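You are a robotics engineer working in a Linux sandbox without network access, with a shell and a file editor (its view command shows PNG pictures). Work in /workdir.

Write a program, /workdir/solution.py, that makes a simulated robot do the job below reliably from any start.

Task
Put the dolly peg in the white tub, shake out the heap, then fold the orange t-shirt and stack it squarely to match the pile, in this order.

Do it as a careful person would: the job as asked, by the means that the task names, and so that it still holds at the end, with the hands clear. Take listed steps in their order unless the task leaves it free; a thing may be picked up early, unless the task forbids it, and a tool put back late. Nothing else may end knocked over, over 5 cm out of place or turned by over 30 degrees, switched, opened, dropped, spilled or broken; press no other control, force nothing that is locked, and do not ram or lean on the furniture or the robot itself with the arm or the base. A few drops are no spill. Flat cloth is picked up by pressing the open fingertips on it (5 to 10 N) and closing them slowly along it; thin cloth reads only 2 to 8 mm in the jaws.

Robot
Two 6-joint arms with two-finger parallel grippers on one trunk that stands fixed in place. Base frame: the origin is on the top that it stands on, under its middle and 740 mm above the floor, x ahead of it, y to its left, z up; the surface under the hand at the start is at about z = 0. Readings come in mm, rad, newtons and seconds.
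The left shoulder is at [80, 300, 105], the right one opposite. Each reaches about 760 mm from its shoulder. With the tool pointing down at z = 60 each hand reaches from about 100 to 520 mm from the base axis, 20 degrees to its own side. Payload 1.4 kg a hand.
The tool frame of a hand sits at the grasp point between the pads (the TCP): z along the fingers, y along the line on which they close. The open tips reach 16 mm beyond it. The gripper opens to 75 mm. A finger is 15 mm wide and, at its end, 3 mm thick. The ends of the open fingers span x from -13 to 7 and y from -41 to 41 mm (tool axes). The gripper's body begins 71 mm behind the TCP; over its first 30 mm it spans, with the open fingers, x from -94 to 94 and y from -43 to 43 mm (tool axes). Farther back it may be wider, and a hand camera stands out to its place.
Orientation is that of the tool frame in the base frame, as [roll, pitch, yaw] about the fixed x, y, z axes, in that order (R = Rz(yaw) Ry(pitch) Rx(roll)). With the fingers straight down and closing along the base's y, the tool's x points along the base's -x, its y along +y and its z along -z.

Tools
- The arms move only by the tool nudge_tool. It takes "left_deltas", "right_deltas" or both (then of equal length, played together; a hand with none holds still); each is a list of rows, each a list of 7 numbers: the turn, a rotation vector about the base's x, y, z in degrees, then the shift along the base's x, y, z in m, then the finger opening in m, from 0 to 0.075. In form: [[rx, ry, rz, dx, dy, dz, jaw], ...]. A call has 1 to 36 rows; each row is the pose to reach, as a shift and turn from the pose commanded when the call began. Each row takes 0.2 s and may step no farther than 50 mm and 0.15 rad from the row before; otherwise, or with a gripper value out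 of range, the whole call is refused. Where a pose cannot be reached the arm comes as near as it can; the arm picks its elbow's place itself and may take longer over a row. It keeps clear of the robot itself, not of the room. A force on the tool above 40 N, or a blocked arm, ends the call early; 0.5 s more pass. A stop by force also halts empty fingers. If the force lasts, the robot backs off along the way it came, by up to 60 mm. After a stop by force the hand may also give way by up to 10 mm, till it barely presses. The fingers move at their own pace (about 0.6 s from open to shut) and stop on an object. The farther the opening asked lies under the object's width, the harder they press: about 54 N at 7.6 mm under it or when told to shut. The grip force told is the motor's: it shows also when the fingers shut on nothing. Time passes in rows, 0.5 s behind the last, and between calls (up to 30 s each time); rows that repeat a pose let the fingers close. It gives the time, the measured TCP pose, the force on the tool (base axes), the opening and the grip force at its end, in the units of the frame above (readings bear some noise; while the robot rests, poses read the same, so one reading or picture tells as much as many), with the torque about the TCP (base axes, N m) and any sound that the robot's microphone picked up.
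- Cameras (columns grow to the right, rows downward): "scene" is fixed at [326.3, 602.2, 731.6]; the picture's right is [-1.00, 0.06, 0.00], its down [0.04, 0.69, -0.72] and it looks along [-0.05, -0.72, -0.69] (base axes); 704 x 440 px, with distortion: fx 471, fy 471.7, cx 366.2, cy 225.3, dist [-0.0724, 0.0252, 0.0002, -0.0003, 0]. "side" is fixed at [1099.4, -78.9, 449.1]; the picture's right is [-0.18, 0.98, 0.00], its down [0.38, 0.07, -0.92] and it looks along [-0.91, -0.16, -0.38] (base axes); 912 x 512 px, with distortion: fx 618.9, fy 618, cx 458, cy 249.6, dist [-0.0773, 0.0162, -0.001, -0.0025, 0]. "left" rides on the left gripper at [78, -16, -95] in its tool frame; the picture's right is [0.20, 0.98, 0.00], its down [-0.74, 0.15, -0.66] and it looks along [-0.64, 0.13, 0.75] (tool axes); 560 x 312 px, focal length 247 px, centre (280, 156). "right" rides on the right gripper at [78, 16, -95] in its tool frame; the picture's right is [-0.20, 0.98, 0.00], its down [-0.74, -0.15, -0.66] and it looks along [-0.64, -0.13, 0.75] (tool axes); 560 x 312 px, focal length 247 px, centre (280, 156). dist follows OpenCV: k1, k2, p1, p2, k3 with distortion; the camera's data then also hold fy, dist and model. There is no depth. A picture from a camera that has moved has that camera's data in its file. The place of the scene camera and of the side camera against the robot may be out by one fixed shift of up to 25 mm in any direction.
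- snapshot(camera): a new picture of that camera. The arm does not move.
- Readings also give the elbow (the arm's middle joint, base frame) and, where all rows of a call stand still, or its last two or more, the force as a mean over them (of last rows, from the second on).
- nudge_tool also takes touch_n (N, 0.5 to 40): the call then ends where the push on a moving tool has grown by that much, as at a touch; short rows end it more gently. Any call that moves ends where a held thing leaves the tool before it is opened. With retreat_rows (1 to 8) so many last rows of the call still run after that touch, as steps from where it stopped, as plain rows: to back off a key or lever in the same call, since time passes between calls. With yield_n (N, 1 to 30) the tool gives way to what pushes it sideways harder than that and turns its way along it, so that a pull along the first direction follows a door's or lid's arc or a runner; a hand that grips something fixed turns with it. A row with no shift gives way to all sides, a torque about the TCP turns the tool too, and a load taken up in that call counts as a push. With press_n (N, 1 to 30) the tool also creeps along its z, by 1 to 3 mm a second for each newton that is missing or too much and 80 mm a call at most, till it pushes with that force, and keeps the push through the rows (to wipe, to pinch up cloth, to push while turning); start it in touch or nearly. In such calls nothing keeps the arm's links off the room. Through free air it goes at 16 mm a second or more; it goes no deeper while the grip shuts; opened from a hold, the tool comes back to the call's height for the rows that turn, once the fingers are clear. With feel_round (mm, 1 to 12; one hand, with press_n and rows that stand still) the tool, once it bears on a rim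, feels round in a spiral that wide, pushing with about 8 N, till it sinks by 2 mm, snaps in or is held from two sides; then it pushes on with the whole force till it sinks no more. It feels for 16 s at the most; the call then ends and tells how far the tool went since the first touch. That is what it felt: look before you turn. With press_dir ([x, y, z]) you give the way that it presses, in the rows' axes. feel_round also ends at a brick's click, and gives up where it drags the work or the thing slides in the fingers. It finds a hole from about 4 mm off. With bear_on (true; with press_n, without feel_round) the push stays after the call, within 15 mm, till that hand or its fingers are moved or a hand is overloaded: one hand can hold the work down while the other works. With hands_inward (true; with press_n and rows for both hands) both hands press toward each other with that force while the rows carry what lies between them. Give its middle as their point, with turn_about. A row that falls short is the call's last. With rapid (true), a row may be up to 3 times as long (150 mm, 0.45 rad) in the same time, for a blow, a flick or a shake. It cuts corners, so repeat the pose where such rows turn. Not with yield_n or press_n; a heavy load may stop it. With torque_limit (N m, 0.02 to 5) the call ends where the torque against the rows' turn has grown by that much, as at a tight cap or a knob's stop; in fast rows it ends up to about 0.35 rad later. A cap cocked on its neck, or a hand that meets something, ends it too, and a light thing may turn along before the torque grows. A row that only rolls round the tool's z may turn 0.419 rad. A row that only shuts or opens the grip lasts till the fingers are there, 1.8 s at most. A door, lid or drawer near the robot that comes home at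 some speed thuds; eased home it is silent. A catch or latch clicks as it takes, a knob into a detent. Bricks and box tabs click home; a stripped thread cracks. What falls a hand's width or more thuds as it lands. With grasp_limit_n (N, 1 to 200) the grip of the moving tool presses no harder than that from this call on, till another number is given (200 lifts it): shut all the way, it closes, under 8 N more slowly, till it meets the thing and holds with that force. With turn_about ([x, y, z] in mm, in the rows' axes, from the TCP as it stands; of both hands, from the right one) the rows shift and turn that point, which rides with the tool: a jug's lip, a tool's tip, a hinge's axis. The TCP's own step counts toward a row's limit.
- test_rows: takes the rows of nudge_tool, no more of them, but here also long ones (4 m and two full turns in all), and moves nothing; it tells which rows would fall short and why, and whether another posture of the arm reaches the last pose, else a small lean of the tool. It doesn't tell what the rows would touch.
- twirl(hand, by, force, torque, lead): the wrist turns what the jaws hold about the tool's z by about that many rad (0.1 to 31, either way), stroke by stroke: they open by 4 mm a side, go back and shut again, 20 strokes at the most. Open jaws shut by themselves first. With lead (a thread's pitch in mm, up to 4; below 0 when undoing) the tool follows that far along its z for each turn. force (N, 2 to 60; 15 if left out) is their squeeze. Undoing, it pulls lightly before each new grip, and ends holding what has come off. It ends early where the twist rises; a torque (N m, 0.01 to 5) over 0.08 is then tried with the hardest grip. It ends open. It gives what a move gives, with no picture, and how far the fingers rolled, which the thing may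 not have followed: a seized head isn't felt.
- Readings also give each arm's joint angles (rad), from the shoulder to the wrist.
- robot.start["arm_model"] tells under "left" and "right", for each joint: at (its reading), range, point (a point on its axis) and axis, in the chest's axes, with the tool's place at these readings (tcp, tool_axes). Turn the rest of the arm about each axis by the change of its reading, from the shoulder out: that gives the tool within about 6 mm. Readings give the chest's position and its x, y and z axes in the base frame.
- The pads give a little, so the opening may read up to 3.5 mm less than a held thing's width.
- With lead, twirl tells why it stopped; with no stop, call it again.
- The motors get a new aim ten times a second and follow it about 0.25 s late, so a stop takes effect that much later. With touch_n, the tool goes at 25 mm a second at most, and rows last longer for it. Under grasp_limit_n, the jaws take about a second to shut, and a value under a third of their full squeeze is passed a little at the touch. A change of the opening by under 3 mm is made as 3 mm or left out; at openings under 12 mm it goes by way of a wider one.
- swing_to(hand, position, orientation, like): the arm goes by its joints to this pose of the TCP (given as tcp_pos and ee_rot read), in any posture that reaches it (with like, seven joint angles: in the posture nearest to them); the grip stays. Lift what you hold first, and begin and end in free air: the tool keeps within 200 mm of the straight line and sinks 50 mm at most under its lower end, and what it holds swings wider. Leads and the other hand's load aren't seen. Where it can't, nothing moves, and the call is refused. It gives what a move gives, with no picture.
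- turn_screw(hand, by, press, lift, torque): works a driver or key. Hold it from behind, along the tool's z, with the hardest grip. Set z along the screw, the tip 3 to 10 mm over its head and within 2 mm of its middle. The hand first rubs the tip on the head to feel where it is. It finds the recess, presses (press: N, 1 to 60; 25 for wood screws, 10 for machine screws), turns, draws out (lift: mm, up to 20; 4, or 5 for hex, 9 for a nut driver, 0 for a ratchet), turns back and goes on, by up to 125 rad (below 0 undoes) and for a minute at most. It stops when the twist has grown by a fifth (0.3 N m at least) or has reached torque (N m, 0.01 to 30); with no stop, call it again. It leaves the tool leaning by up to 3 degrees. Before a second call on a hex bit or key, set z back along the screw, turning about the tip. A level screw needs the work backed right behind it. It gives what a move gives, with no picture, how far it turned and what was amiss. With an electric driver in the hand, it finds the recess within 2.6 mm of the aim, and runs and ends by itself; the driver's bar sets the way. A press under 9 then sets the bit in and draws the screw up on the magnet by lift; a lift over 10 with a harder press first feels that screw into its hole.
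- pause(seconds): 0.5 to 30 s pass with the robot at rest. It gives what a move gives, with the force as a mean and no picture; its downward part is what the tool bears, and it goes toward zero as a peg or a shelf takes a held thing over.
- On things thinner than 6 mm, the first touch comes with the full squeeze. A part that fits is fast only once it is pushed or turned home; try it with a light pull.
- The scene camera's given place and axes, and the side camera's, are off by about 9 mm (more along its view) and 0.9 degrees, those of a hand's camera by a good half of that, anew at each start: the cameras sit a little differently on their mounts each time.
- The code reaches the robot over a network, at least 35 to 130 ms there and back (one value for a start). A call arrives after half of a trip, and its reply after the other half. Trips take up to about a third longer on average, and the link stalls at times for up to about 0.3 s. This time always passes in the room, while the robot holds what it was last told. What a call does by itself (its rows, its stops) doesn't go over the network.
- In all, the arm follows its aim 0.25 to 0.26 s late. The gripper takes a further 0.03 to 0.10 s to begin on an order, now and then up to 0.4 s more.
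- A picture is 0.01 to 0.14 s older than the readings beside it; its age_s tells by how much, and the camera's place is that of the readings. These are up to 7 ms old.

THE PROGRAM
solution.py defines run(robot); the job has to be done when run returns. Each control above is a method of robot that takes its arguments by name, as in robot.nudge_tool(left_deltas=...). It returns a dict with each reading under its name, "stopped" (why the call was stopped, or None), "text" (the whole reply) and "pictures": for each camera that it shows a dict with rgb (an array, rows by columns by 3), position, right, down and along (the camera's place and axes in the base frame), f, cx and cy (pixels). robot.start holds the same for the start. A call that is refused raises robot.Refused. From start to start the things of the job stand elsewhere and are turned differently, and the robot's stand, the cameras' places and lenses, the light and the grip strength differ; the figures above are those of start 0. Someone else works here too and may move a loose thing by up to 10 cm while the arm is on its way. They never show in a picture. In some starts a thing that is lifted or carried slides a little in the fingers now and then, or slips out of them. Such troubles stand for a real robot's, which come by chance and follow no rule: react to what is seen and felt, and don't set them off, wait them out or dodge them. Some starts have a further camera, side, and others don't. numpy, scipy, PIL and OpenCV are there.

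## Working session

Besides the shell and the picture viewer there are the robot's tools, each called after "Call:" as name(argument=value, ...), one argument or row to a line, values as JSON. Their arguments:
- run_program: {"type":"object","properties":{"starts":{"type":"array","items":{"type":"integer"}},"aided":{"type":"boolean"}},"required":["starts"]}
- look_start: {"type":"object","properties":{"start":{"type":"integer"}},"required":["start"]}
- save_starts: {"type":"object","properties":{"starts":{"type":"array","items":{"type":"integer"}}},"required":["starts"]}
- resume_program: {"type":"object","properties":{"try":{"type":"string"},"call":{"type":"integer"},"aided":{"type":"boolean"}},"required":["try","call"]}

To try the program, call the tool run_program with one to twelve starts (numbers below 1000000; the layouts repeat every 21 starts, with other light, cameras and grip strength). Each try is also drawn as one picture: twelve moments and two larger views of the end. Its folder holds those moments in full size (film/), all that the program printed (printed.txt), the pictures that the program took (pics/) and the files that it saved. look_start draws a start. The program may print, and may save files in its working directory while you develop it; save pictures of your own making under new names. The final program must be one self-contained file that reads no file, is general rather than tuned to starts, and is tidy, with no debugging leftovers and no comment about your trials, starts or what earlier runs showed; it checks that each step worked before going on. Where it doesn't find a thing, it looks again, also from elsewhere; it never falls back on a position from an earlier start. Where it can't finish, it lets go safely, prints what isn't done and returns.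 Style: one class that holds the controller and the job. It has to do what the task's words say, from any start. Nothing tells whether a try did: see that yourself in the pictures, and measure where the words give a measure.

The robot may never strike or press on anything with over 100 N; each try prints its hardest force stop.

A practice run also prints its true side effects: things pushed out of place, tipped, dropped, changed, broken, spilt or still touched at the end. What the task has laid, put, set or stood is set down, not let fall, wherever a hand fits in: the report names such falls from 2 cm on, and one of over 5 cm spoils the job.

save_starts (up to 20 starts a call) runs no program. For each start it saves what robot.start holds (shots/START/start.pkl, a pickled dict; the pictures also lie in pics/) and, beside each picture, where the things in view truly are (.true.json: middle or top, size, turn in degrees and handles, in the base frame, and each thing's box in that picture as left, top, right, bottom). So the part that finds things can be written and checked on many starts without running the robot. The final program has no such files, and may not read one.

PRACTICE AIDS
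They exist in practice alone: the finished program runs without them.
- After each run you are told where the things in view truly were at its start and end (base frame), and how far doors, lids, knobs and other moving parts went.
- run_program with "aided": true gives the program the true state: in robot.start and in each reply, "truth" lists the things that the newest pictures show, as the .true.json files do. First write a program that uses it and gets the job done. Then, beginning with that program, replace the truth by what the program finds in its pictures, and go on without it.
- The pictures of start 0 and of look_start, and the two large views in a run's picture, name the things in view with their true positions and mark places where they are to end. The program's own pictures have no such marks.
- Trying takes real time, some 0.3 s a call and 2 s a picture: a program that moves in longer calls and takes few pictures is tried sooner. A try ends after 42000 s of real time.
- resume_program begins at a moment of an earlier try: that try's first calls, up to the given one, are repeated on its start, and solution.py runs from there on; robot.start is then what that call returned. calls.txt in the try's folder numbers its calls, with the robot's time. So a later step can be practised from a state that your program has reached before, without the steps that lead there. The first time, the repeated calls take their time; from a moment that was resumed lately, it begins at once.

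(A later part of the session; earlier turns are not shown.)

```bash
cd /workdir; cat src/00_head.py src/10_kin.py src/20_motion.py
```

```text
"""Peg into the tub, then shake out, fold and stack the t-shirt. Units are mm and rad."""
import re

import cv2
import numpy as np
from scipy.ndimage import map_coordinates
from scipy.optimize import least_squares
from scipy.spatial.transform import Rotation

PI = np.pi
UP = np.array([0.0, 0.0, 1.0])
HANDS = ('left', 'right')
SIDE = {'left': 1, 'right': -1}

# Arm geometry.
BASE_X, BASE_Y, SHOULDER_R, SHOULDER_Z = 60.0, 300.0, 20.0, 105.0
UPPER_ARM, FOREARM, BEND, WRIST, HAND, HAND_OFFSET = 264.0, 252.3, 0.2402, 74.4, 165.9, 44.0
LOW = np.array([-2.583, -1.535, 0.035, -1.535, 0.035, -2.059])
HIGH = np.array([3.019, 2.059, 3.054, 1.535, 3.106, 2.059])
FRICTION = np.radians([0.35, 0.85, 1.0, 1.5, 0.95, 0.8])
STIFFNESS = np.array([80, 80, 80, 10, 10, 10]) * 1000.0
TIP, CLEAR = 16.0, 40.0
BODY = np.array([[94, y, z] for y in (-30, 30) for z in (-107, -83)]
                + [[x, y, -71] for x in (-94, 20) for y in (-43, 43)]
                + [[-94, y, -240] for y in (-35, 35)], float)
# Balls (x, y, z, radius) that fill the gripper, the wrist, the forearm and the upper arm, each in its own axes.
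BALLS = [np.array(part, float) for part in (
    [[-4, 0, -7, 18], [-30, 0, -48, 24], [-44, 32, -84, 18], [-44, -36, -84, 18], [-88, 0, -82, 24],
     [-44, 0, -132, 28], [117, -24, -110, 19], [60, -14, -126, 10], [15, -10, -145, 10]],
    [[0, 0, 0, 30], [-45, 0, 0, 28], [-87, 0, -5, 32], [0, 0, -72, 40]],
    [[0, 0, -67, 34], [0, 0, -130, 37], [0, 0, -185, 38], [10, 0, -250, 58]],
    [[0, 0, 170, 45], [0, 0, 90, 45], [0, 0, 0, 55]])]
RADII = np.concatenate(BALLS)[:, 3]
# The same with the room that the hand and the wrist need from their own upper arm.
PADDED = RADII[:13] + np.where(np.arange(13) == 6, 2, 32)
MAST = np.array([[-5.0, 0, 35, 60], [-20, 0, 130, 45], [BASE_X, BASE_Y, 40, 55], [BASE_X, -BASE_Y, 40, 55]])

# Hand cameras.
FOCAL, CENTRE = 247.0, np.array([280.0, 156.0])
APEX = np.array([6.0, 0.0, TIP])
MAT = np.array([112.0, 131.0, 113.0])

# Postures from which a hand's camera overlooks the table; both arms share those for calibration.
SURVEY = [{'left': [-0.39, -0.36, 1.64, 1.32, 0.69, 1.92], 'right': [0.08, -0.07, 1.52, 1.4, 0.57, 1.9]},
          {'left': [-0.16, -0.04, 1.35, 1.37, 1.04, 1.36], 'right': [-0.13, -0.2, 1.51, 1.38, 1.03, 1.35]},
          {'left': [0.41, -0.04, 1.67, 1.36, 0.98, 1.23], 'right': [0.41, 0.37, 1.25, 0.95, 1.08, 1.4]}]
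LOOKOUTS = [(x, y) for x in (500, 700, 300) for y in (-260, -60)]
PARK = [-0.4, -0.5, 1.4, 1.45, 1.57, 0.0]
CALIBRATION = [[0.29, 0.10, 1.45, 1.40, 1.71, -0.67], [0.89, -0.49, 2.14, 1.16, 2.60, -1.70],
               [0.55, 0.55, 0.90, 1.24, 2.34, -1.84], [0.27, -0.15, 1.72, 1.32, 1.22, 0.49],
               [-0.17, -0.26, 1.86, 1.39, 1.25, 1.66], [-0.41, -0.31, 2.01, 1.28, 0.51, 1.82]]

# The table top: roughly its right, left and near edges, and the grid of its map.
TABLE = np.array([-415.0, 398.0, -55.0])
CELL, ORIGIN, GRID = 2.0, np.array([0.0, -420.0]), (420, 500)
# The line (y) along which the shirt is laid out.
MIDDLE = 45.0
# The folded shirt: the length of its top layer from the collar, and the width of its three panels.
TOP_LAYER, PANEL = 207.0, 189.0
# The force (N) with which the fingertips are pressed on cloth, beyond the joints' friction.
PINCH = 5.0
# The pile: its height, what the shirt adds, how its weight spreads, how far off it can be pressed, and with what force (N).
PILE, PACKET, GYRATION, REACH, PRESS = 42.0, 24.0, 105.0, 712.0, 11.0
# How far the pile is moved in one stroke, and how far before it a push begins.
STROKE, STANDOFF = 110.0, 50.0
# The tub's height, and where it and the pile stand while the shirt is stacked.
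TUB = 45.0
TUB_ASIDE = {'centre': np.array([225.0, -348.0]), 'along': 0.0}
PILE_NEAR = {'centre': np.array([425.0, -178.0]), 'along': PI / 2}


class Mishap(RuntimeError):
    """A step went wrong in a way that a new look and a new try may mend."""


class Job:
    """The controller of the two arms and the job that they do."""

    def __init__(self, robot):
        self.robot, self.state = robot, robot.start
        self.error = {h: np.zeros(12) for h in HANDS}
        self.table = np.append(TABLE, 0.0)
        self.command = {h: self.reading(h) for h in HANDS}
        self.goal = {h: self.reading(h) for h in HANDS}
        self.lead = {h: np.zeros(6) for h in HANDS}
        self.jaw = {h: 75.0 for h in HANDS}
        self.adrift = set()
        self.fingers, self.balance = {}, {h: np.ones(3) for h in HANDS}
        self.blocks, self.homes = {}, {}
        self.depth, self.drawn = 0.0, None

    # ---- Kinematics ----

    @staticmethod
    def forward(hand, q):
        """Tool position and axes for joint angles (any number of sets)."""
        s, q = SIDE[hand], np.asarray(q, float)
        yaw, fore, lean = -s * q[..., 0], q[..., 1] + q[..., 2] - BEND, q[..., 1:4].sum(-1)
        r = SHOULDER_R + UPPER_ARM * np.sin(q[..., 1]) + FOREARM * np.sin(fore) + WRIST * np.sin(lean)
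        z = SHOULDER_Z + UPPER_ARM * np.cos(q[..., 1]) + FOREARM * np.cos(fore) + WRIST * np.cos(lean)
        axes = Job.euler('ZYX', yaw, lean, s * (PI / 2 - q[..., 4])) @ Job.euler('ZYX', -s * q[..., 5], 0, 0)
        wrist = np.stack([BASE_X + r * np.cos(yaw), s * BASE_Y + r * np.sin(yaw), z], -1)
        return wrist + axes @ [HAND_OFFSET, 0, HAND], axes

    @staticmethod
    def inverse(hand, point, axes):
        """Joint angles for tool poses, and how far each stays from the limits."""
        s = SIDE[hand]
        w = point - axes @ [HAND_OFFSET, 0, HAND] - [BASE_X, s * BASE_Y, SHOULDER_Z]
        yaw = np.arctan2(w[..., 1], w[..., 0])
        cos, sin = np.cos(yaw)[..., None], np.sin(yaw)[..., None]
        ahead = cos * axes[..., 0, :] + sin * axes[..., 1, :]
        across = cos * axes[..., 1, :] - sin * axes[..., 0, :]
        lean = (np.arctan2(ahead[..., 2], axes[..., 2, 2]) + PI / 4) % (2 * PI) - PI / 4
        r = np.hypot(w[..., 0], w[..., 1]) - SHOULDER_R - WRIST * np.sin(lean)
        z = w[..., 2] - WRIST * np.cos(lean)
        stretch = (r * r + z * z - UPPER_ARM ** 2 - FOREARM ** 2) / (2 * UPPER_ARM * FOREARM)
        elbow = np.arccos(np.clip(stretch, -1, 1))
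        shoulder = np.arctan2(r, z) - np.arctan2(FOREARM * np.sin(elbow), UPPER_ARM + FOREARM * np.cos(elbow))
        q = np.stack([-s * yaw, shoulder, elbow + BEND, lean - shoulder - elbow - BEND,
                      PI / 2 + s * np.arcsin(np.clip(across[..., 2], -1, 1)),
                      -s * np.arctan2(across[..., 0], across[..., 1])], -1)
        bent = np.where(stretch > 1, 10 * (1 - stretch), elbow) - 0.2
        return q, np.minimum(np.minimum(q - LOW, HIGH - q).min(-1), bent)

    @staticmethod
    def euler(order, *angles):
        angles = np.stack(np.broadcast_arrays(*angles), -1)
        return Rotation.from_euler(order, angles.reshape(-1, 3)).as_matrix().reshape(angles.shape + (3,))

    @staticmethod
    def tool(heading, pitch=0.0, roll=0.0):
        """Fingers down with the camera toward heading; pitch points them away from the camera."""
        return Job.euler('ZYX', heading + PI, PI - pitch, roll)

    @staticmethod
    def unit(angle):
        return np.array([np.cos(angle), np.sin(angle)])

    @staticmethod
    def heading(vector):
        return np.arctan2(vector[1], vector[0])

    @staticmethod
    def wrap(angle):
        return (angle + PI) % (2 * PI) - PI

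    def balls(self, hand, q):
        """Centres of the balls that fill an arm."""
        s, q = SIDE[hand], np.asarray(q, float)
        point, axes = self.forward(hand, q)
        links = [self.euler('ZYX', -s * q[..., 0], lean, 0)
                 for lean in (q[..., 1:4].sum(-1), q[..., 1] + q[..., 2] - BEND, q[..., 1])]
        wrist = point - axes @ [HAND_OFFSET, 0, HAND]
        fourth = wrist - WRIST * links[0][..., 2]
        shoulder = fourth - FOREARM * links[1][..., 2] - UPPER_ARM * links[2][..., 2]
        return np.concatenate([origin[..., None, :] + (part[:, :3] * [1, s, 1]) @ np.swapaxes(frame, -1, -2)
                               for part, origin, frame in zip(BALLS, (point, wrist, fourth, shoulder), (axes, *links))], -2)

    @staticmethod
    def gap(first, second, first_radii=RADII, second_radii=RADII):
        apart = np.linalg.norm(first[..., :, None, :] - second[..., None, :, :], axis=-1)
        return (apart - first_radii[:, None] - second_radii).min((-1, -2))

    def headroom(self, balls, radii):
        """The least distance of sets of balls from the things that stand on the table."""
        least = np.full(balls.shape[:-2], 100.0)
        for block in self.blocks.values():
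            inside = (balls - np.append(block['centre'], 0)) @ self.euler('ZYX', block['along'], 0, 0)
            beyond = abs(inside) - [block['length'] / 2, block['width'] / 2, block['height']]
            apart = np.linalg.norm(np.maximum(beyond, 0), axis=-1) + np.minimum(beyond.max(-1), 0)
            least = np.minimum(least, (apart - radii).min(-1))
        return least

    def level(self, spot):
        """The height of what stands at a spot or close to it."""
        return 100 - self.headroom(np.append(spot, 100)[None], 0.0)

    def crowding(self, q):
        """By how much postures come too near to the robot itself and to the things on the table."""
        balls = {h: self.balls(h, q[h]) for h in q}
        short = sum(np.maximum(-self.gap(b[..., :13, :], b[..., -3:, :], PADDED, RADII[-3:]), 0)
                    + np.maximum(20 - self.gap(b[..., :13, :], MAST[:, :3], RADII[:13], MAST[:, 3]), 0)
                    + np.maximum(12 - self.headroom(b[..., 1:13, :], RADII[1:13]), 0) for b in balls.values())
        both = [balls[h] if h in q else self.balls(h, self.goal[h]) for h in HANDS]
        return short + np.maximum(CLEAR - self.gap(*both), 0)

    def postures(self, points, wanted, near=None, level=False, floor=10.0, ahead=0.0):
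        """Joint angles that bring hands to points, clear of each other, with tools nearest to the wanted axes.

        With near, they keep close to those angles; with level, the two fingertips of a hand are equally high;
        with ahead, the points lie that far beyond the grasp points.
        """
        rng = np.random.default_rng(0)

        def rate(hand, axes):
            point = points[hand] - ahead * axes[..., 2]
            q, margin = self.inverse(hand, point, axes)
            cost = ((axes - wanted[hand]) ** 2).sum((1, 2)) + 100 * np.maximum(0.12 - margin, 0)
            cost += 0.3 * np.maximum(floor - (point[:, 2:] + axes[:, 2] @ BODY.T).min(1), 0)
            cost += 150 * level * axes[:, 2, 1] ** 2
            return q, cost if near is None else cost + 0.2 * ((q - near[hand]) ** 2).sum(1)

        best = {}
        for hand in points:
            tries = np.concatenate([wanted[hand][None], Rotation.random(3000, random_state=1).as_matrix()])
            best[hand] = tries[np.argsort(rate(hand, tries)[1])[:4]]
        for spread in (0.35, 0.25, 0.15, 0.1, 0.05, 0.03, 0.015):
            tries, q, cost = {}, {}, 0
            for hand in points:
                turns = rng.normal(0, spread, (4, 150, 3)) * (rng.random((4, 150, 1)) < 0.75)
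                turns[:, 0] = 0
                tries[hand] = Rotation.from_rotvec(turns.reshape(-1, 3)).as_matrix() @ np.repeat(best[hand], 150, 0)
                q[hand], own = rate(hand, tries[hand])
                cost = cost + own
            order = np.argsort(cost + 0.06 * self.crowding(q))
            best = {h: tries[h][order[:4]] for h in points}
        for hand in points:
            if self.inverse(hand, points[hand] - ahead * best[hand][0][:, 2], best[hand][0])[1] < 0:
                raise Mishap(f'the {hand} hand does not reach {np.round(points[hand])}')
        return {h: q[h][order[0]] for h in points}

    def posture(self, hand, point, wanted, **options):
        return self.postures({hand: np.asarray(point, float)}, {hand: wanted}, **options)[hand]

    # ---- Motion ----

    def reading(self, hand):
        return np.delete(np.array(self.state[hand + '_joint angles'], float), 2)

    def joints(self, hand):
        return self.reading(hand) + self.error[hand][:6]

    def place(self, hand):
        """Where the tool is."""
        return self.forward(hand, self.joints(hand))[0]

    def tips(self, hand):
        """Where the fingertips are."""
        point, axes = self.forward(hand, self.joints(hand))
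        return point + TIP * axes[:, 2]

    def aim(self, hand):
        """The pose that the tool was last sent to."""
        return self.forward(hand, self.goal[hand])

    def width(self, hand):
        return self.state[hand + '_grip_width']

    def send(self, commands, jaws, **options):
        """Plays rows of joint commands and openings; goes on after a row that falls only a little short."""
        rows, rapid = {}, False
        for hand, q in commands.items():
            points, axes = self.forward(hand, np.vstack([self.command[hand], q]))
            turns = Rotation.from_matrix(axes @ axes[0].T)
            steps = np.linalg.norm(np.diff(points, axis=0), axis=1)
            rapid |= bool(steps.max() > 49.5 or (turns[1:] * turns[:-1].inv()).magnitude().max() > 0.148)
            rows[hand + '_deltas'] = np.c_[turns[1:].as_rotvec(degrees=True), (points[1:] - points[0]) / 1000,
                                           np.asarray(jaws[hand]) / 1000].round(7).tolist()
        self.state = self.robot.nudge_tool(**rows, **options, rapid=rapid)
        text, count = self.state['text'], len(q)
        ended = re.search(r'(?:stopped in|as the arm can:) row (\d+)', text)
        played = min(int(ended[1]), count) if ended else count
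        for hand, q in commands.items():
            self.command[hand], self.jaw[hand] = q[played - 1], jaws[hand][played - 1]
        if not ended and not self.state['stopped']:
            return
        self.adrift.update(commands)
        short = np.array(re.findall(r'short by ([\d.]+) mm and ([\d.]+) rad', text), float)
        if self.state['stopped'] or not len(short) or (short > [12, 0.15]).any():
            for hand in HANDS if self.state['stopped'] else commands:
                if self.state['stopped']:
                    self.command[hand] = self.reading(hand)
                self.goal[hand], self.lead[hand] = self.command[hand] + self.error[hand][:6], np.zeros(6)
            raise Mishap('a move was cut short')
        if played < count:
            self.send({h: q[played:] for h, q in commands.items()}, {h: j[played:] for h, j in jaws.items()}, **options)

    def move(self, ways, jaws=None, step=30.0, hold=0, rows=1):
        """Leads the hands together through their postures, commanding ahead of the joints' friction."""
        paths = {h: [self.goal[h]] for h in ways}
        for leg in zip(*(np.reshape(way, (-1, 6)) for way in ways.values())):
            count = rows
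            for hand, q in zip(ways, leg):
                points, axes = self.forward(hand, np.linspace(paths[hand][-1], q, 9))
                turn = Rotation.from_matrix(axes[1:] @ axes[:-1].transpose(0, 2, 1)).magnitude().max()
                shift = np.linalg.norm(np.diff(points, axis=0), axis=1).max()
                count = max(count, int(np.ceil(8 * shift / step)), int(np.ceil(8 * turn / min(0.1 + step / 400, 0.33))))
            for hand, q in zip(ways, leg):
                paths[hand] += list(np.linspace(paths[hand][-1], q, count + 1)[1:])
        commands, openings = {}, {}
        for hand, path in paths.items():
            jaw = (jaws or {}).get(hand, self.jaw[hand])
            openings[hand] = [*np.linspace(self.jaw[hand], jaw, len(path))[1:], *[jaw] * hold]
            commands[hand] = []
            for q in path[1:] + path[-1:] * hold:
                self.lead[hand] = np.clip(self.lead[hand] + 3 * (q - self.goal[hand]), -FRICTION, FRICTION)
                self.goal[hand] = q
                commands[hand].append(self.joint_command(hand))
        for first in range(0, len(commands[hand]), 36):
            part = slice(first, first + 36)
            self.send({h: commands[h][part] for h in ways}, {h: openings[h][part] for h in ways})

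    def joint_command(self, hand):
        q = self.goal[hand] - self.error[hand][:6] + self.lead[hand]
        return np.clip(q, LOW + [0, 0, BEND + 0.05, 0, 0, 0] + 0.01, HIGH - 0.01)

    def settle(self, hands, within=3.0):
        """Takes out what friction has left of the way to the goal."""
        hands = [h for h in hands if np.linalg.norm(self.place(h) - self.aim(h)[0]) > within]
        for hand in hands:
            miss, pull = self.goal[hand] - self.joints(hand), self.command[hand] - self.reading(hand)
            ahead = np.sign(miss) * np.clip(pull * np.sign(miss), FRICTION, 2 * FRICTION)
            self.lead[hand] = np.where(abs(miss) < 0.003, pull - miss, ahead)
        if hands:
            self.send({h: [self.joint_command(h)] for h in hands}, {h: [self.jaw[h]] for h in hands})

    def shifted(self, shifts, postures=None):
        """Postures (the last goals, unless others are given) with the tools moved by shifts."""
        postures, points, axes, moved = postures or self.goal, {}, {}, {}
        for hand, shift in shifts.items():
            point, axes[hand] = self.forward(hand, postures[hand])
            points[hand] = point + shift
            moved[hand], margin = self.inverse(hand, points[hand], axes[hand])
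            if margin < 0.05:
                del moved[hand]
        if len(moved) == len(shifts) and (self.crowding(moved) < 8 or max(s[2] for s in shifts.values()) < 0):
            return moved
        return self.postures(points, axes, near=postures)

    def touch_down(self, postures, depth):
        """Goes to postures and from there gently down by a depth."""
        ways = {}
        for hand, q in postures.items():
            point, axes = self.forward(hand, q)
            ways[hand] = [q, *self.inverse(hand, point - np.outer([0.4, 0.7, 1], depth * UP), axes)[0]]
        self.move(ways, step=22, hold=1)

    def load(self, hand, q, force):
        """How far the joints' command must lie beyond a posture for the tool to push with a force."""
        point, axes = self.forward(hand, q + np.r_[np.zeros((1, 6)), 1e-3 * np.eye(6)])
        tips = point + TIP * axes[..., 2]
        return (tips[1:] - tips[0]) / 1e-3 @ force / STIFFNESS

    def set_jaws(self, jaws):
        self.send({h: [self.command[h]] for h in jaws}, {h: [jaw] for h, jaw in jaws.items()})

    def rise(self, hands, height=170.0):
        """Lifts hands straight up to a height."""
        low = {h: (height - self.aim(h)[0][2]) * UP for h in hands if self.aim(h)[0][2] < height - 5}
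        if low:
            self.move(self.shifted(low), step=60)

    def withdraw(self):
        """Lifts both hands clear of the work."""
        for _ in range(3):
            try:
                self.rise(HANDS)
                break
            except Mishap:
                pass
        for hand in list(self.adrift):
            self.regain(hand)

    def travel(self, postures, jaws=None, hold=0):
        """Moves through free air, and takes the way up again where it is cut short."""
        for step in (90, 45, 30):
            try:
                return self.move(postures, jaws, step=step, hold=hold)
            except Mishap:
                self.withdraw()
        raise RuntimeError('an arm is stuck')

    def regain(self, hand):
        """Sets the command anew after a move that was cut short, since rows count from the command."""
        point, axes = self.forward(hand, self.command[hand])
        try:
            self.state = self.robot.swing_to(hand=hand, position=point.tolist(),
                                             orientation=Rotation.from_matrix(axes).as_euler('xyz').tolist())
            self.adrift.discard(hand)
        except self.robot.Refused:
            pass
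```

```bash
cd /workdir; cat src/90_job.py src/70_fold.py; cat dev/base.py dev/full.py
```

```text
    # ---- The job ----

    def fold(self):
        """Flattens the shirt and halves it, until that has worked; after a miss, it grasps a little deeper."""
        for depth in (0.0, 6.0, 10.0, 0.0):
            outline, self.depth = self.flatten(), depth
            try:
                self.halve(outline)
                if self.lies_halved(self.look_at_shirt()[1]):
                    return
            except Mishap:
                self.put_down()
        raise RuntimeError('the shirt could not be halved')

    def on_pile(self, pile):
        """The outline of the shirt as seen from above the pile, in the pile's axes (along, across); empty if none is on it."""
        self.travel({'left': PARK})
        found = self.outlines(self.chart(self.look_down(pile['centre']), ['orange'], PILE + PACKET - 8), 1500)
        axes = np.array([self.unit(pile['along']), self.unit(pile['along'] + PI / 2)])
        return np.float32([(outline - pile['centre']) @ axes.T for outline in found][:1]).reshape(-1, 2)

    def misfit(self, pile):
        """How far an edge of the shirt lies from that of the pile, at the most; infinite if the shirt is not square."""
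        outline = self.on_pile(pile)
        if not len(outline) or cv2.contourArea(cv2.convexHull(outline)) < 0.8 * np.ptp(outline, axis=0).prod():
            return np.inf
        return abs(np.array([outline.max(0), -outline.min(0)]) - [pile['length'] / 2, pile['width'] / 2]).max()

    def stack(self, pile):
        """Lets the halved shirt down on the pile; tells whether it then lies squarely."""
        for depth in (0.0, 6.0, 10.0):
            outline, self.depth = self.look_at_shirt()[1], depth
            if not self.lies_halved(outline):
                break
            try:
                self.lay_on(outline, pile)
                return self.misfit(pile) < 26
            except Mishap:
                self.put_down()
        return False

    def unstack(self, pile):
        """Lifts whatever part of the shirt lies on the pile, and lays the shirt out beside it."""
        top = cv2.boxPoints((pile['centre'], (pile['length'], pile['width']), np.degrees(pile['along'])))
        for _ in range(4):
            self.travel({'left': PARK})
            covered = self.inside(top, 6) & (self.chart(self.look_down(pile['centre']), ['orange'], PILE + 8) > 0.5)
            depth = cv2.distanceTransform(np.uint8(covered), cv2.DIST_L2, 3) * CELL
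            if depth.max() < 8:
                return
            spot = ORIGIN + CELL * np.array(np.unravel_index(depth.argmax(), GRID))[::-1]
            try:
                self.pinch({'right': {'tip': spot, 'offset': 0, 'axes': self.facing(0.1)['right']}}, 45.0, PILE + 8)
                self.carry(self.course([{'right': np.append(spot, z)} for z in (200, 430)]))
            except Mishap:
                pass
            self.put_down()
        raise RuntimeError('the shirt could not be taken off the pile')

    def fold_and_stack(self):
        """Folds the shirt onto the pile, which is brought near past the tub; begins anew where it does not lie squarely."""
        self.homes['pile'] = self.look_at_pile(self.search('pile', self.find_pile))
        for spare in (2, 1, 0):
            self.fold()
            self.travel({'left': PARK})
            self.carry_tub(TUB_ASIDE)
            pile = self.fetch_pile(PILE_NEAR)
            if self.stack(pile):
                return
            if spare:
                self.unstack(pile)
                self.return_pile()
        raise RuntimeError('the shirt does not lie squarely on the pile')

    def put_back(self):
        """Brings the pile and then the tub back to their places."""
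        if 'pile' in self.homes:
            self.return_pile()
            self.carry_tub(self.homes['tub'])
        self.travel(dict.fromkeys(HANDS, PARK))

    def run(self):
        """Does the job; where a step cannot be finished, lets go, tidies up and tells what is not done."""
        steps = [('calibrate the arms', self.calibrate), ('put the peg in the tub', self.put_peg_in_tub),
                 ('shake out, fold and stack the shirt', self.fold_and_stack)]
        for number, (name, step) in enumerate(steps):
            if not self.attempt(step):
                print('Not done:', '; '.join(name for name, _ in steps[number:]))
                break
        if not self.attempt(self.put_back):
            print('Not done: put the pile and the tub back in their places')

    def attempt(self, step):
        try:
            step()
            return True
        except Exception as error:
            print('Stopped:', error)
        try:
            self.put_down()
            self.withdraw()
        except (RuntimeError, self.robot.Refused):
            pass
        return False


def run(robot):
    Job(robot).run()

    # ---- Folding ----

    def measure(self, outline):
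        """The frame of a shirt that lies with its neck far: the hem's middle, the axes (left, ahead), the outline in them."""
        points, turn = outline.astype(float), 0.0
        for _ in range(3):
            axes = np.array([self.unit(turn + PI / 2), self.unit(turn)])
            u, v = axes @ points.T
            collar = np.mean([points[(v + 0.15 * side * u).argmax()] for side in (1, -1)], 0)
            band = (v > v.min() + 60) & (v < v.min() + 160)
            if band.sum() < 20:
                raise Mishap('the shirt does not lie as it should')
            middle = (u[band].min() + u[band].max()) / 2
            sides = [np.median(u[band & side]) for side in (u > middle, u < middle)]
            turn = self.heading(collar - np.array([np.mean(sides), v.min() + 110]) @ axes)
        hem = np.median(np.append(v[(v < v.min() + 60) & (abs(u - middle) < 70)], v.min()))
        return {'origin': np.array([np.mean(sides), hem]) @ axes, 'axes': axes,
                'width': sides[0] - sides[1], 'length': collar @ axes[1] - hem}

    def side(self, outline, out):
        """The middle of the straight side of an outline to which out leads, and the direction square to that side."""
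        left = out[::-1] * [-1, 1]
        u, v = outline @ left, outline @ out
        stations = np.linspace(u.min(), u.max(), 24)[3:-3]
        reach = np.array([v[abs(u - s) < 4].max() for s in stations])
        slope = np.median((reach[9:] - reach[:9]) / (stations[9:] - stations[:9]))
        middle = stations.mean() * left + np.median(reach - slope * (stations - stations.mean())) * out
        return middle, (out - slope * left) / np.hypot(1, slope)

    @staticmethod
    def crossing(outline, point, along):
        """Where a line enters and leaves an outline; the end to which it leads comes first."""
        v = ((outline - point) @ along)[abs((outline - point) @ (along[::-1] * [-1, 1])) < 3]
        if len(v) < 2:
            raise Mishap('the shirt does not lie as it should')
        return point + v.max() * along, point + v.min() * along

    def take_line(self, ends, axes, inward):
        """Takes the ends (for the left hand, for the right) of a line across the shirt; gives the span that keeps it taut."""
        out = (ends[0] - ends[1]) / np.linalg.norm(ends[0] - ends[1])
        self.pinch({h: self.spot(end, SIDE[h] * out, -inward * SIDE[h] * out, axes[h], 8.0) for h, end in zip(HANDS, ends)}, 42.0)
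        return np.linalg.norm(self.fingertips('left') - self.fingertips('right')) + 6

    def halve(self, outline):
        """Hangs the shirt from the line across its middle and lays it down on its lower half, collar to the left."""
        shirt = self.measure(outline)
        left, ahead = shirt['axes']
        ends = self.crossing(outline, shirt['origin'] + (shirt['length'] - TOP_LAYER) * ahead, left)
        span = self.take_line(ends, self.facing(0.25, self.heading(ahead)), 22.0)
        self.drawn = None
        way = ((370, 45, 120, 0), (370, 45, 270, 0), (360, 70, 270, 0.5), (350, 120, 270, 1.0), (335, 200, 265, 1.5))
        self.carry(self.course([self.pair(x, z, span, y, turn) for x, y, z, turn in way],
                               [self.facing(0.3, turn) for *_, turn in way]), hold=2)
        way = ((335, 240, 225), (340, 190, 175), (346, 115, 145), (352, 50, 80), (356, 0, 35), (360, -40, 8))
        self.carry(self.course([self.pair(x, z, span, y, 1.55) for x, y, z in way], self.facing(0.3, 1.55)), step=35)
        self.release(40.0)

    def lies_halved(self, outline):
        shirt = self.box(outline)
        return (370 < shirt['length'] < 480 and 200 < shirt['width'] < 275 and abs(np.sin(shirt['along'])) < 0.35
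                and cv2.contourArea(outline) > 62000)

    def take_side(self, outline):
        """Takes the halved shirt by the ends of the line on which its near side is to be folded; gives the span."""
        middle, out = self.side(outline, self.unit(-PI / 2))
        turn = self.heading(-out) - PI / 2
        centre = np.mean(self.crossing(outline, middle - 30 * out, self.unit(turn)), 0)
        ends = self.crossing(outline, centre - (PANEL / 2 + 2.5) * self.unit(turn), -out)
        return self.take_line(ends, self.facing(0.3, turn), 26.0)

    def lay_on(self, outline, pile):
        """Lets the halved shirt down on the pile, to and fro, so that both its sides come to lie under its middle."""
        span, turn = self.take_side(outline), pile['along'] - PI / 2
        x, y = np.mean([self.fingertips(h)[:2] for h in HANDS], 0)
        way = [self.pair(x + ahead, z, span, y - aside) for ahead, aside, z in ((30, 0, 110), (85, 0, 270), (95, 25, 375))]
        self.carry(self.course(way, self.facing(0.3)))
        near, far = 14.5 - PANEL / 2, 22.5 + PANEL / 2
        way = ((far - 165, PANEL + 165), (far - 80, PANEL + 72), (far - 10, PANEL + 15), (far, PANEL), (far - 60, PANEL - 36),
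               (near + 68, 70), (near + 33, 45), (near, 22))
        way = [(*(pile['centre'] + ahead * self.unit(turn)), PILE + z) for ahead, z in way]
        ways = self.course([self.pair(x, z, span, y, turn) for x, y, z in way], self.facing(0.3, turn))
        self.carry({h: way[0] for h, way in ways.items()}, hold=3)
        self.carry({h: way[1:] for h, way in ways.items()}, step=30, hold=1)
        self.settle(HANDS)
        self.release(36.0)
"""development wrapper: builds Job from src/, logs, stores state for resuming"""
import sys,glob,os,time,pickle,copy
sys.path.insert(0,'/workdir/dev')
SRC=''.join(open(f).read() for f in sorted(glob.glob('/workdir/src/*.py')))
exec(compile(SRC,'job','exec'))
np.set_printoptions(precision=2,suppress=True,linewidth=200)
def I(v): return '('+','.join(str(int(round(float(a)))) for a in v)+')'
def V(*a): return np.array(a,float)
def startno(): return int(os.getcwd().split('start')[-1].split('_')[0])
def P(f): return pickle.load(open(f,'rb'))
class Tap:
    """counts and logs the robot's calls"""
    def __init__(s,robot,job): s.r=robot; s.job=job; s.start=robot.start; s.Refused=robot.Refused
    def __getattr__(s,name):
        def call(**kw):
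            j=s.job; r=getattr(s.r,name)(**kw); j.n+=1; j.truth=r.get('truth') or j.truth
            if name!='nudge_tool': j.store()
            if name=='snapshot':
                c=kw['camera']; pic=dict(r['pictures'][c]); cv2.imwrite(f'p{j.n:03d}_{c}.png',pic['rgb'][...,::-1])
                pic.update(balance=j.balance.get(c),arms=[j.balls(h,j.joints(h)) for h in HANDS],cam=c,truth=r.get('truth'),error=copy.deepcopy(j.error),reading={h:j.reading(h) for h in HANDS},jaw={h:j.width(h) for h in HANDS}); pickle.dump(pic,open(f'p{j.n:03d}_{c}.pkl','wb'))
            elif name!='nudge_tool': j.log(f'[{j.n}] {name}',r['text'][:200].replace('\n',' '))
            return r
        return call
class Dev(Job):
    SKIP=('robot','state','out','t0','hist','truth')
    def __init__(s,robot,resume=None):
        s.n=0; s.truth=robot.start.get('truth'); s.t0=time.time(); s.out=open('log.txt','w',buffering=1); s.hist={}; s.fresh=False
        Job.__init__(s,Tap(robot,s))
        if resume:
            s.__dict__.update(P(f'/workdir/runs/{resume[0]}/st{resume[1]:03d}.pkl'))
            s.n=resume[1]
    def store(s):
        d={k:v for k,v in s.__dict__.items() if k not in s.SKIP and k!='SKIP'}; pickle.dump(d,open(f'st{s.n:03d}.pkl','wb'))
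    def log(s,*a): print(*a,file=s.out)
    def send(s,commands,jaws,**o):
        try: Job.send(s,commands,jaws,**o)
        finally: s.note(commands); s.store()
    def note(s,commands):
        r=s.state; f=sys._getframe(2); names=[]
        while f and len(names)<2:
            if f.f_code.co_name not in('move','<dictcomp>','run','g','carry'): names.append(f.f_code.co_name)
            if f.f_code.co_name=='run': break
            f=f.f_back
        txt=f"[{s.n}] {'<'.join(names)} t={r['time_s']:.0f}/{time.time()-s.t0:.0f} {r['stopped'] or ''}"
        for h in commands: txt+=f" |{h[0]} {I(Job.tips(s,h) if 'shove' in names or 'drag' in names else s.place(h))} e{I(s.place(h)-s.aim(h)[0])} F{I(r[h+'_contact_force'])} w={r[h+'_grip_width']}"
        s.log(txt)
        for l in r['text'].split('\n'):
            if not l.startswith(('left_','right_','time_s','chest','left joints','right joints')): s.log('     >',l)
        with open('dyn.pkl','ab') as o: pickle.dump((s.n,{h:(s.command[h],s.reading(h),r[h+'_contact_force'],r[h+'_wrist_torque'],s.lead[h]) for h in commands}),o)
    def refind(s,h,spot,z):
        t=spot['tip'].copy()
        try: Job.refind(s,h,spot,z)
        finally: s.log('    refind',h,I(t),I(spot['tip']-t))
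    def tell(s,what=''):
        T={}
        for c in ('scene','side'):
            s.snap(c); T.update({t['name']:t for t in s.truth or []})
        s.log('TRUE',what,*[f"{n.split()[1]} {I(t['centre'][:2])} {t['yaw']:.0f}" for n,t in T.items() if n.startswith(('folded','white tub'))],*[f"orange {' '.join(map(I,t['corners']))} neck {I(t['neck'])} own {' '.join(map(I,t['own_corners']))} top {t['top_z']}" for n,t in T.items() if n.startswith('orange')])
    def put_down(s): s.log('MISHAP',sys.exc_info()[1]); print(s.n,sys.exc_info()[1]); Job.put_down(s)
    def watch(s,*names):
        for name in names:
            def g(*a,name=name,f=getattr(s,name),**k):
                try: return f(*a,**k)
                finally: s.log('    after',name); s.snap('scene'); s.shirt()
            setattr(s,name,g); s.SKIP=s.SKIP+(name,)
    def snap(s,*cams):
        for c in cams:
            try: s.robot.snapshot(camera=c)
            except s.robot.Refused: pass
    def shirt(s):
        for t in (s.truth or []):
            if t['name'].startswith('orange'): s.log('    own',*map(I,t['own_corners']),'neck',I(t['neck']),'open',t['lies_open'],'top',t['top_z'],'box',*map(I,t['corners'])); return t
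def offline(run,call=None):
    j=Job.__new__(Job); f=sorted(glob.glob(f'/workdir/runs/{run}/st*.pkl'))[-1] if call is None else f'/workdir/runs/{run}/st{call:03d}.pkl'
    j.__dict__.update(P(f)); j.log=print; return j
def asview(f):
    p=P(f); h=p['cam']; return {'hand':h,'rgb':cv2.GaussianBlur(p['rgb'].astype(np.float32),(0,0),0.7)*np.float32(p.get('balance',1)),'reading':p['reading'][h],'shut':p['jaw'][h]<1,'truth':p['truth'],'arms':p.get('arms',[])}
def variant():
    """takes the next entry of /workdir/queue.txt"""
    import fcntl
    with open('/workdir/queue.txt','r+') as f:
        fcntl.flock(f,fcntl.LOCK_EX); l=f.read().strip().split('\n'); f.seek(0); f.truncate(); f.write('\n'.join(l[1:])+'\n')
    print(l[0]); return eval('dict('+l[0]+')')
import sys,traceback; sys.path.insert(0,'/workdir/dev')
import base
from base import *
class D(Dev):
    def lay_on(s,o,p):
        s.log('LAY',I(p['centre']),round(np.degrees(p['along'])),I([p['length'],p['width']])); Job.lay_on(s,o,p); s.withdraw(); s.tell('laid')
    def on_pile(s,p):
        o=Job.on_pile(s,p)
        if len(o): s.log('PACKET',s.n,I(o.min(0)),I(o.max(0)),round(float(cv2.contourArea(cv2.convexHull(o))/np.ptp(o,axis=0).prod()),2))
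        return o
    def misfit(s,p):
        m=Job.misfit(s,p); s.log('MISFIT',m); print('misfit %.0f'%m); return m
    def lies_halved(s,o):
        r=Job.lies_halved(s,o); b=s.box(o); s.log('HALVED',r,I([b['length'],b['width'],np.degrees(b['along']),cv2.contourArea(o)])); return r
    def release(s,*a,**k):
        s.log('RELEASE',s.n,sys._getframe(1).f_code.co_name); s.snap('scene'); Job.release(s,*a,**k)
    def hang(s,*a):
        r=Job.hang(s,*a); s.log('HUNG',s.n,sys._getframe(1).f_code.co_name,round(r)); return r
    def carry(s,*a,**k):
        Job.carry(s,*a,**k)
        if sys._getframe(1).f_code.co_name=='lay_on': s.snap('scene'); s.log('SHOT',s.n,'lay_on')
    def survey(s):
        if time.time()-s.t0>s.P.get('cap',6000): s.homes={}; raise RuntimeError('dev time')
        v=Job.survey(s); s.log('LOOK',s.n,sys._getframe(2).f_code.co_name); s.snap('side'); s.shirt(); return v
    def measure(s,o):
        m=Job.measure(s,o); s.log('MEASURE',I(m['origin']),m['axes'][1],I([m['width'],m['length'],cv2.contourArea(o)])); return m
    def carry_tub(s,g):
        s.log('TUB',I(g['centre']))
        try: Job.carry_tub(s,g)
        finally: s.tell('tub')
    def fold(s):
        h=s.homes['pile']; s.log('HOME',I(h['centre']),round(np.degrees(h['along'])),I([h['length'],h['width']])); Job.fold(s)
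    def stroke(s,move,g):
        p=s.blocks['pile']; s.log('STROKE',move.__name__,'pile',I(p['centre']),round(np.degrees(p['along'])),I([p['length'],p['width']]))
        def m(*a):
            try: return move(*a)
            except Mishap as e: s.log('FAILED',e); print(s.n,e); raise
        try: return Job.stroke(s,m,g)
        finally: s.tell()
    def attempt(s,step):
        def f():
            try: step()
            except Exception: s.log(traceback.format_exc()); raise
        return Job.attempt(s,f)
def run(robot):
    j=D(robot); j.P=variant(); j.log('P',j.P)
    for k,v in j.P.items():
        if k.isupper(): setattr(base,k,v)
    j.run(); j.tell('end'); j.store()
```

```bash
cd /workdir; for k in 1 4 9 10 11 12 15 16 17 18 21 26; do echo "== $k"; grep -a 'shove' runs/055_start$k/log.txt | grep -a -i 'stop\|mishap' | cut -c1-330; done; ls runs/055_start9 | head -30; cat dev/strokes.py
```

```text
== 1
[351] shove<m t=480/3876 stopped in row 2 (right hand): the force on the tool passed its limit at 47 N (the readings are from after the stop); the commanded pose is now the measured one |r (323,-150,10) e(0,0,0) F(3,2,-1) w=0.0
[363] shove<m t=494/3906 stopped in row 3 (right hand): the force on the tool passed its limit at 45 N (the readings are from after the stop); the commanded pose is now the measured one |r (290,-150,5) e(0,0,0) F(0,1,-1) w=0.0
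[375] shove<m t=507/3920 stopped in row 3 (right hand): the force on the tool passed its limit at 40 N (the readings are from after the stop); the commanded pose is now the measured one |r (282,-152,5) e(0,0,0) F(2,2,-2) w=0.0
[387] shove<m t=521/3934 stopped in row 3 (right hand): the force on the tool passed its limit at 40 N (the readings are from after the stop); the commanded pose is now the measured one |r (288,-149,4) e(0,0,0) F(-1,-1,1) w=0.0
== 4
[354] shove<m t=478/3878 stopped in row 3 (right hand): the force on the tool passed its limit at 55 N (the readings are from after the stop); the commanded pose is now the measured one |r (308,-153,7) e(0,0,0) F(2,0,-1) w=0.0
[364] shove<m t=488/3889 stopped in row 5 (right hand): the force on the tool passed its limit at 40 N (the readings are from after the stop); the commanded pose is now the measured one |r (294,-158,4) e(0,0,0) F(-2,-1,3) w=0.0
== 9
[393] shove<m t=535/4572 stopped in row 7 (right hand): the force on the tool passed its limit at 230 N (the readings are from after the stop); the commanded pose is now the measured one |r (366,-203,20) e(0,0,0) F(0,0,-1) w=0.0
[402] shove<m t=544/4582 stopped in row 7 (right hand): the force on the tool passed its limit at 148 N (the readings are from after the stop); the commanded pose is now the measured one |r (358,-201,21) e(0,0,0) F(-2,0,-1) w=0.0
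== 10
[300] shove<m t=400/3115 stopped in row 2 (right hand): the force on the tool passed its limit at 60 N (the readings are from after the stop); the commanded pose is now the measured one |r (326,-155,4) e(0,0,0) F(3,1,-2) w=0.0
== 11
[350] shove<m t=479/3917 stopped in row 3 (right hand): the force on the tool passed its limit at 40 N (the readings are from after the stop); the commanded pose is now the measured one |r (289,-168,6) e(0,0,0) F(2,0,-1) w=0.0
[364] shove<m t=495/3947 stopped in row 2 (right hand): the force on the tool passed its limit at 40 N (the readings are from after the stop); the commanded pose is now the measured one |r (325,-156,10) e(0,0,0) F(2,1,1) w=0.0
== 12
[367] shove<m t=518/4208 stopped in row 3 (right hand): the force on the tool passed its limit at 40 N (the readings are from after the stop); the commanded pose is now the measured one |r (359,-169,3) e(0,0,0) F(3,0,-1) w=0.0
[381] shove<m t=534/4278 stopped in row 2 (right hand): the force on the tool passed its limit at 40 N (the readings are from after the stop); the commanded pose is now the measured one |r (372,-168,1) e(0,0,0) F(2,-1,1) w=0.0
[395] shove<m t=550/4355 stopped in row 3 (right hand): the force on the tool passed its limit at 40 N (the readings are from after the stop); the commanded pose is now the measured one |r (388,-162,1) e(0,0,0) F(1,0,-1) w=0.0
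== 15
== 16
[513] shove<m t=749/6137 stopped in row 3 (right hand): the force on the tool passed its limit at 42 N (the readings are from after the stop); the commanded pose is now the measured one |r (357,-165,8) e(0,0,0) F(1,0,1) w=0.0
[526] shove<m t=764/6160 stopped in row 1 (right hand): the force on the tool passed its limit at 40 N (the readings are from after the stop); the commanded pose is now the measured one |r (344,-158,6) e(0,0,0) F(0,0,0) w=0.0
[541] shove<m t=782/6185 stopped in row 3 (right hand): the force on the tool passed its limit at 40 N (the readings are from after the stop); the commanded pose is now the measured one |r (378,-159,5) e(0,0,0) F(0,0,0) w=0.0
[551] shove<m t=792/6202 stopped in row 5 (right hand): the force on the tool passed its limit at 40 N (the readings are from after the stop); the commanded pose is now the measured one |r (327,-158,5) e(0,0,0) F(-1,1,-1) w=0.0
[563] shove<m t=806/6216 stopped in row 3 (right hand): the force on the tool passed its limit at 53 N (the readings are from after the stop); the commanded pose is now the measured one |r (341,-158,12) e(0,0,0) F(2,0,0) w=0.0
== 17
== 18
[355] shove<m t=481/4007 stopped in row 2 (right hand): the force on the tool passed its limit at 57 N (the readings are from after the stop); the commanded pose is now the measured one |r (319,-153,7) e(0,0,0) F(2,1,-1) w=0.0
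== 21
[308] shove<m t=436/3197 stopped in row 3 (right hand): the force on the tool passed its limit at 45 N (the readings are from after the stop); the commanded pose is now the measured one |r (294,-176,4) e(0,0,0) F(2,0,-1) w=0.0
[324] shove<m t=456/3269 stopped in row 3 (right hand): the force on the tool passed its limit at 40 N (the readings are from after the stop); the commanded pose is now the measured one |r (363,-182,0) e(0,0,0) F(2,1,-2) w=0.0
== 26
[341] shove<m t=482/4100 stopped in row 3 (right hand): the force on the tool passed its limit at 40 N (the readings are from after the stop); the commanded pose is now the measured one |r (371,-160,6) e(0,0,0) F(2,0,-1) w=0.0
calls.txt
dyn.pkl
film
film.png
log.txt
p003_left.pkl
p003_left.png
p004_right.pkl
p004_right.png
p006_left.pkl
p006_left.png
p007_right.pkl
p007_right.png
p009_left.pkl
p009_left.png
p010_right.pkl
p010_right.png
p012_left.pkl
p012_left.png
p013_right.pkl
p013_right.png
p015_left.pkl
p015_left.png
p016_right.pkl
p016_right.png
p018_left.pkl
p018_left.png
p019_right.pkl
p019_right.png
p021_left.pkl
"""strokes.py RUN [starts]: pile after each stroke: blue, white-blue, orange edges in the blue's frame"""
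import sys,glob,re,os,numpy as np
run=sys.argv[1]; only=sys.argv[2:]
for d in sorted(glob.glob(f'/workdir/runs/{run}_*'),key=lambda d:int(d.split('start')[-1].split('_')[0])):
    k=d.split('start')[-1]
    if only and k not in only: continue
    print('--',k); cur=None; zs=[]; home=None
    for l in open(d+'/log.txt'):
        if l.startswith('HOME'): print(l.strip())
        if l.startswith('STROKE'): cur=' '.join(l.split()[1:2]+l.split()[3:]); zs=[]
        m=re.match(r'\[\d+\] shove<.*\|r \(([-\d]+),([-\d]+),([-\d]+)\).*F\(([-\d]+),([-\d]+),([-\d]+)\) w=([\d.]+)',l)
        if m: zs.append(m[3]); w=m[7]
        if l.startswith('TRUE') and (cur or 'laid' in l):
            g=lambda n:(lambda m:np.array([*eval(m[1]),float(m[2])]) if m else np.full(3,np.nan))(re.search(n+r' (\S+) (\S+)',l))
            b,wh=g('blue'),g('white'); a=np.radians(b[2]); A=np.array([[np.cos(a),np.sin(a)],[-np.sin(a),np.cos(a)]]); s=''
            if (cur is None or cur.startswith('shove')) and 'orange' in l:
                o=np.array([(np.array(eval(m))[:2]-b[:2])@A.T for m in re.findall(r'\([-\d,]+\)',l.split('orange')[1])[:4]]); x=np.sort(o[:,0]); y=np.sort(o[:,1])
                s=f'orange {x[:2].mean():.0f}..{x[2:].mean():.0f} {y[:2].mean():.0f}..{y[2:].mean():.0f}'+(f' w{w[:2]} z '+' '.join(zs[1:-1]) if zs else '')
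            if cur is None or cur.startswith('shove') or os.environ.get('IN'): print(cur or 'laid','-> blue %.0f,%.0f,%.0f'%tuple(b),'white %+.0f,%+.0f,%+.0f'%(*((wh-b)[:2]@A.T),(wh-b)[2]),s)
            cur=None
```

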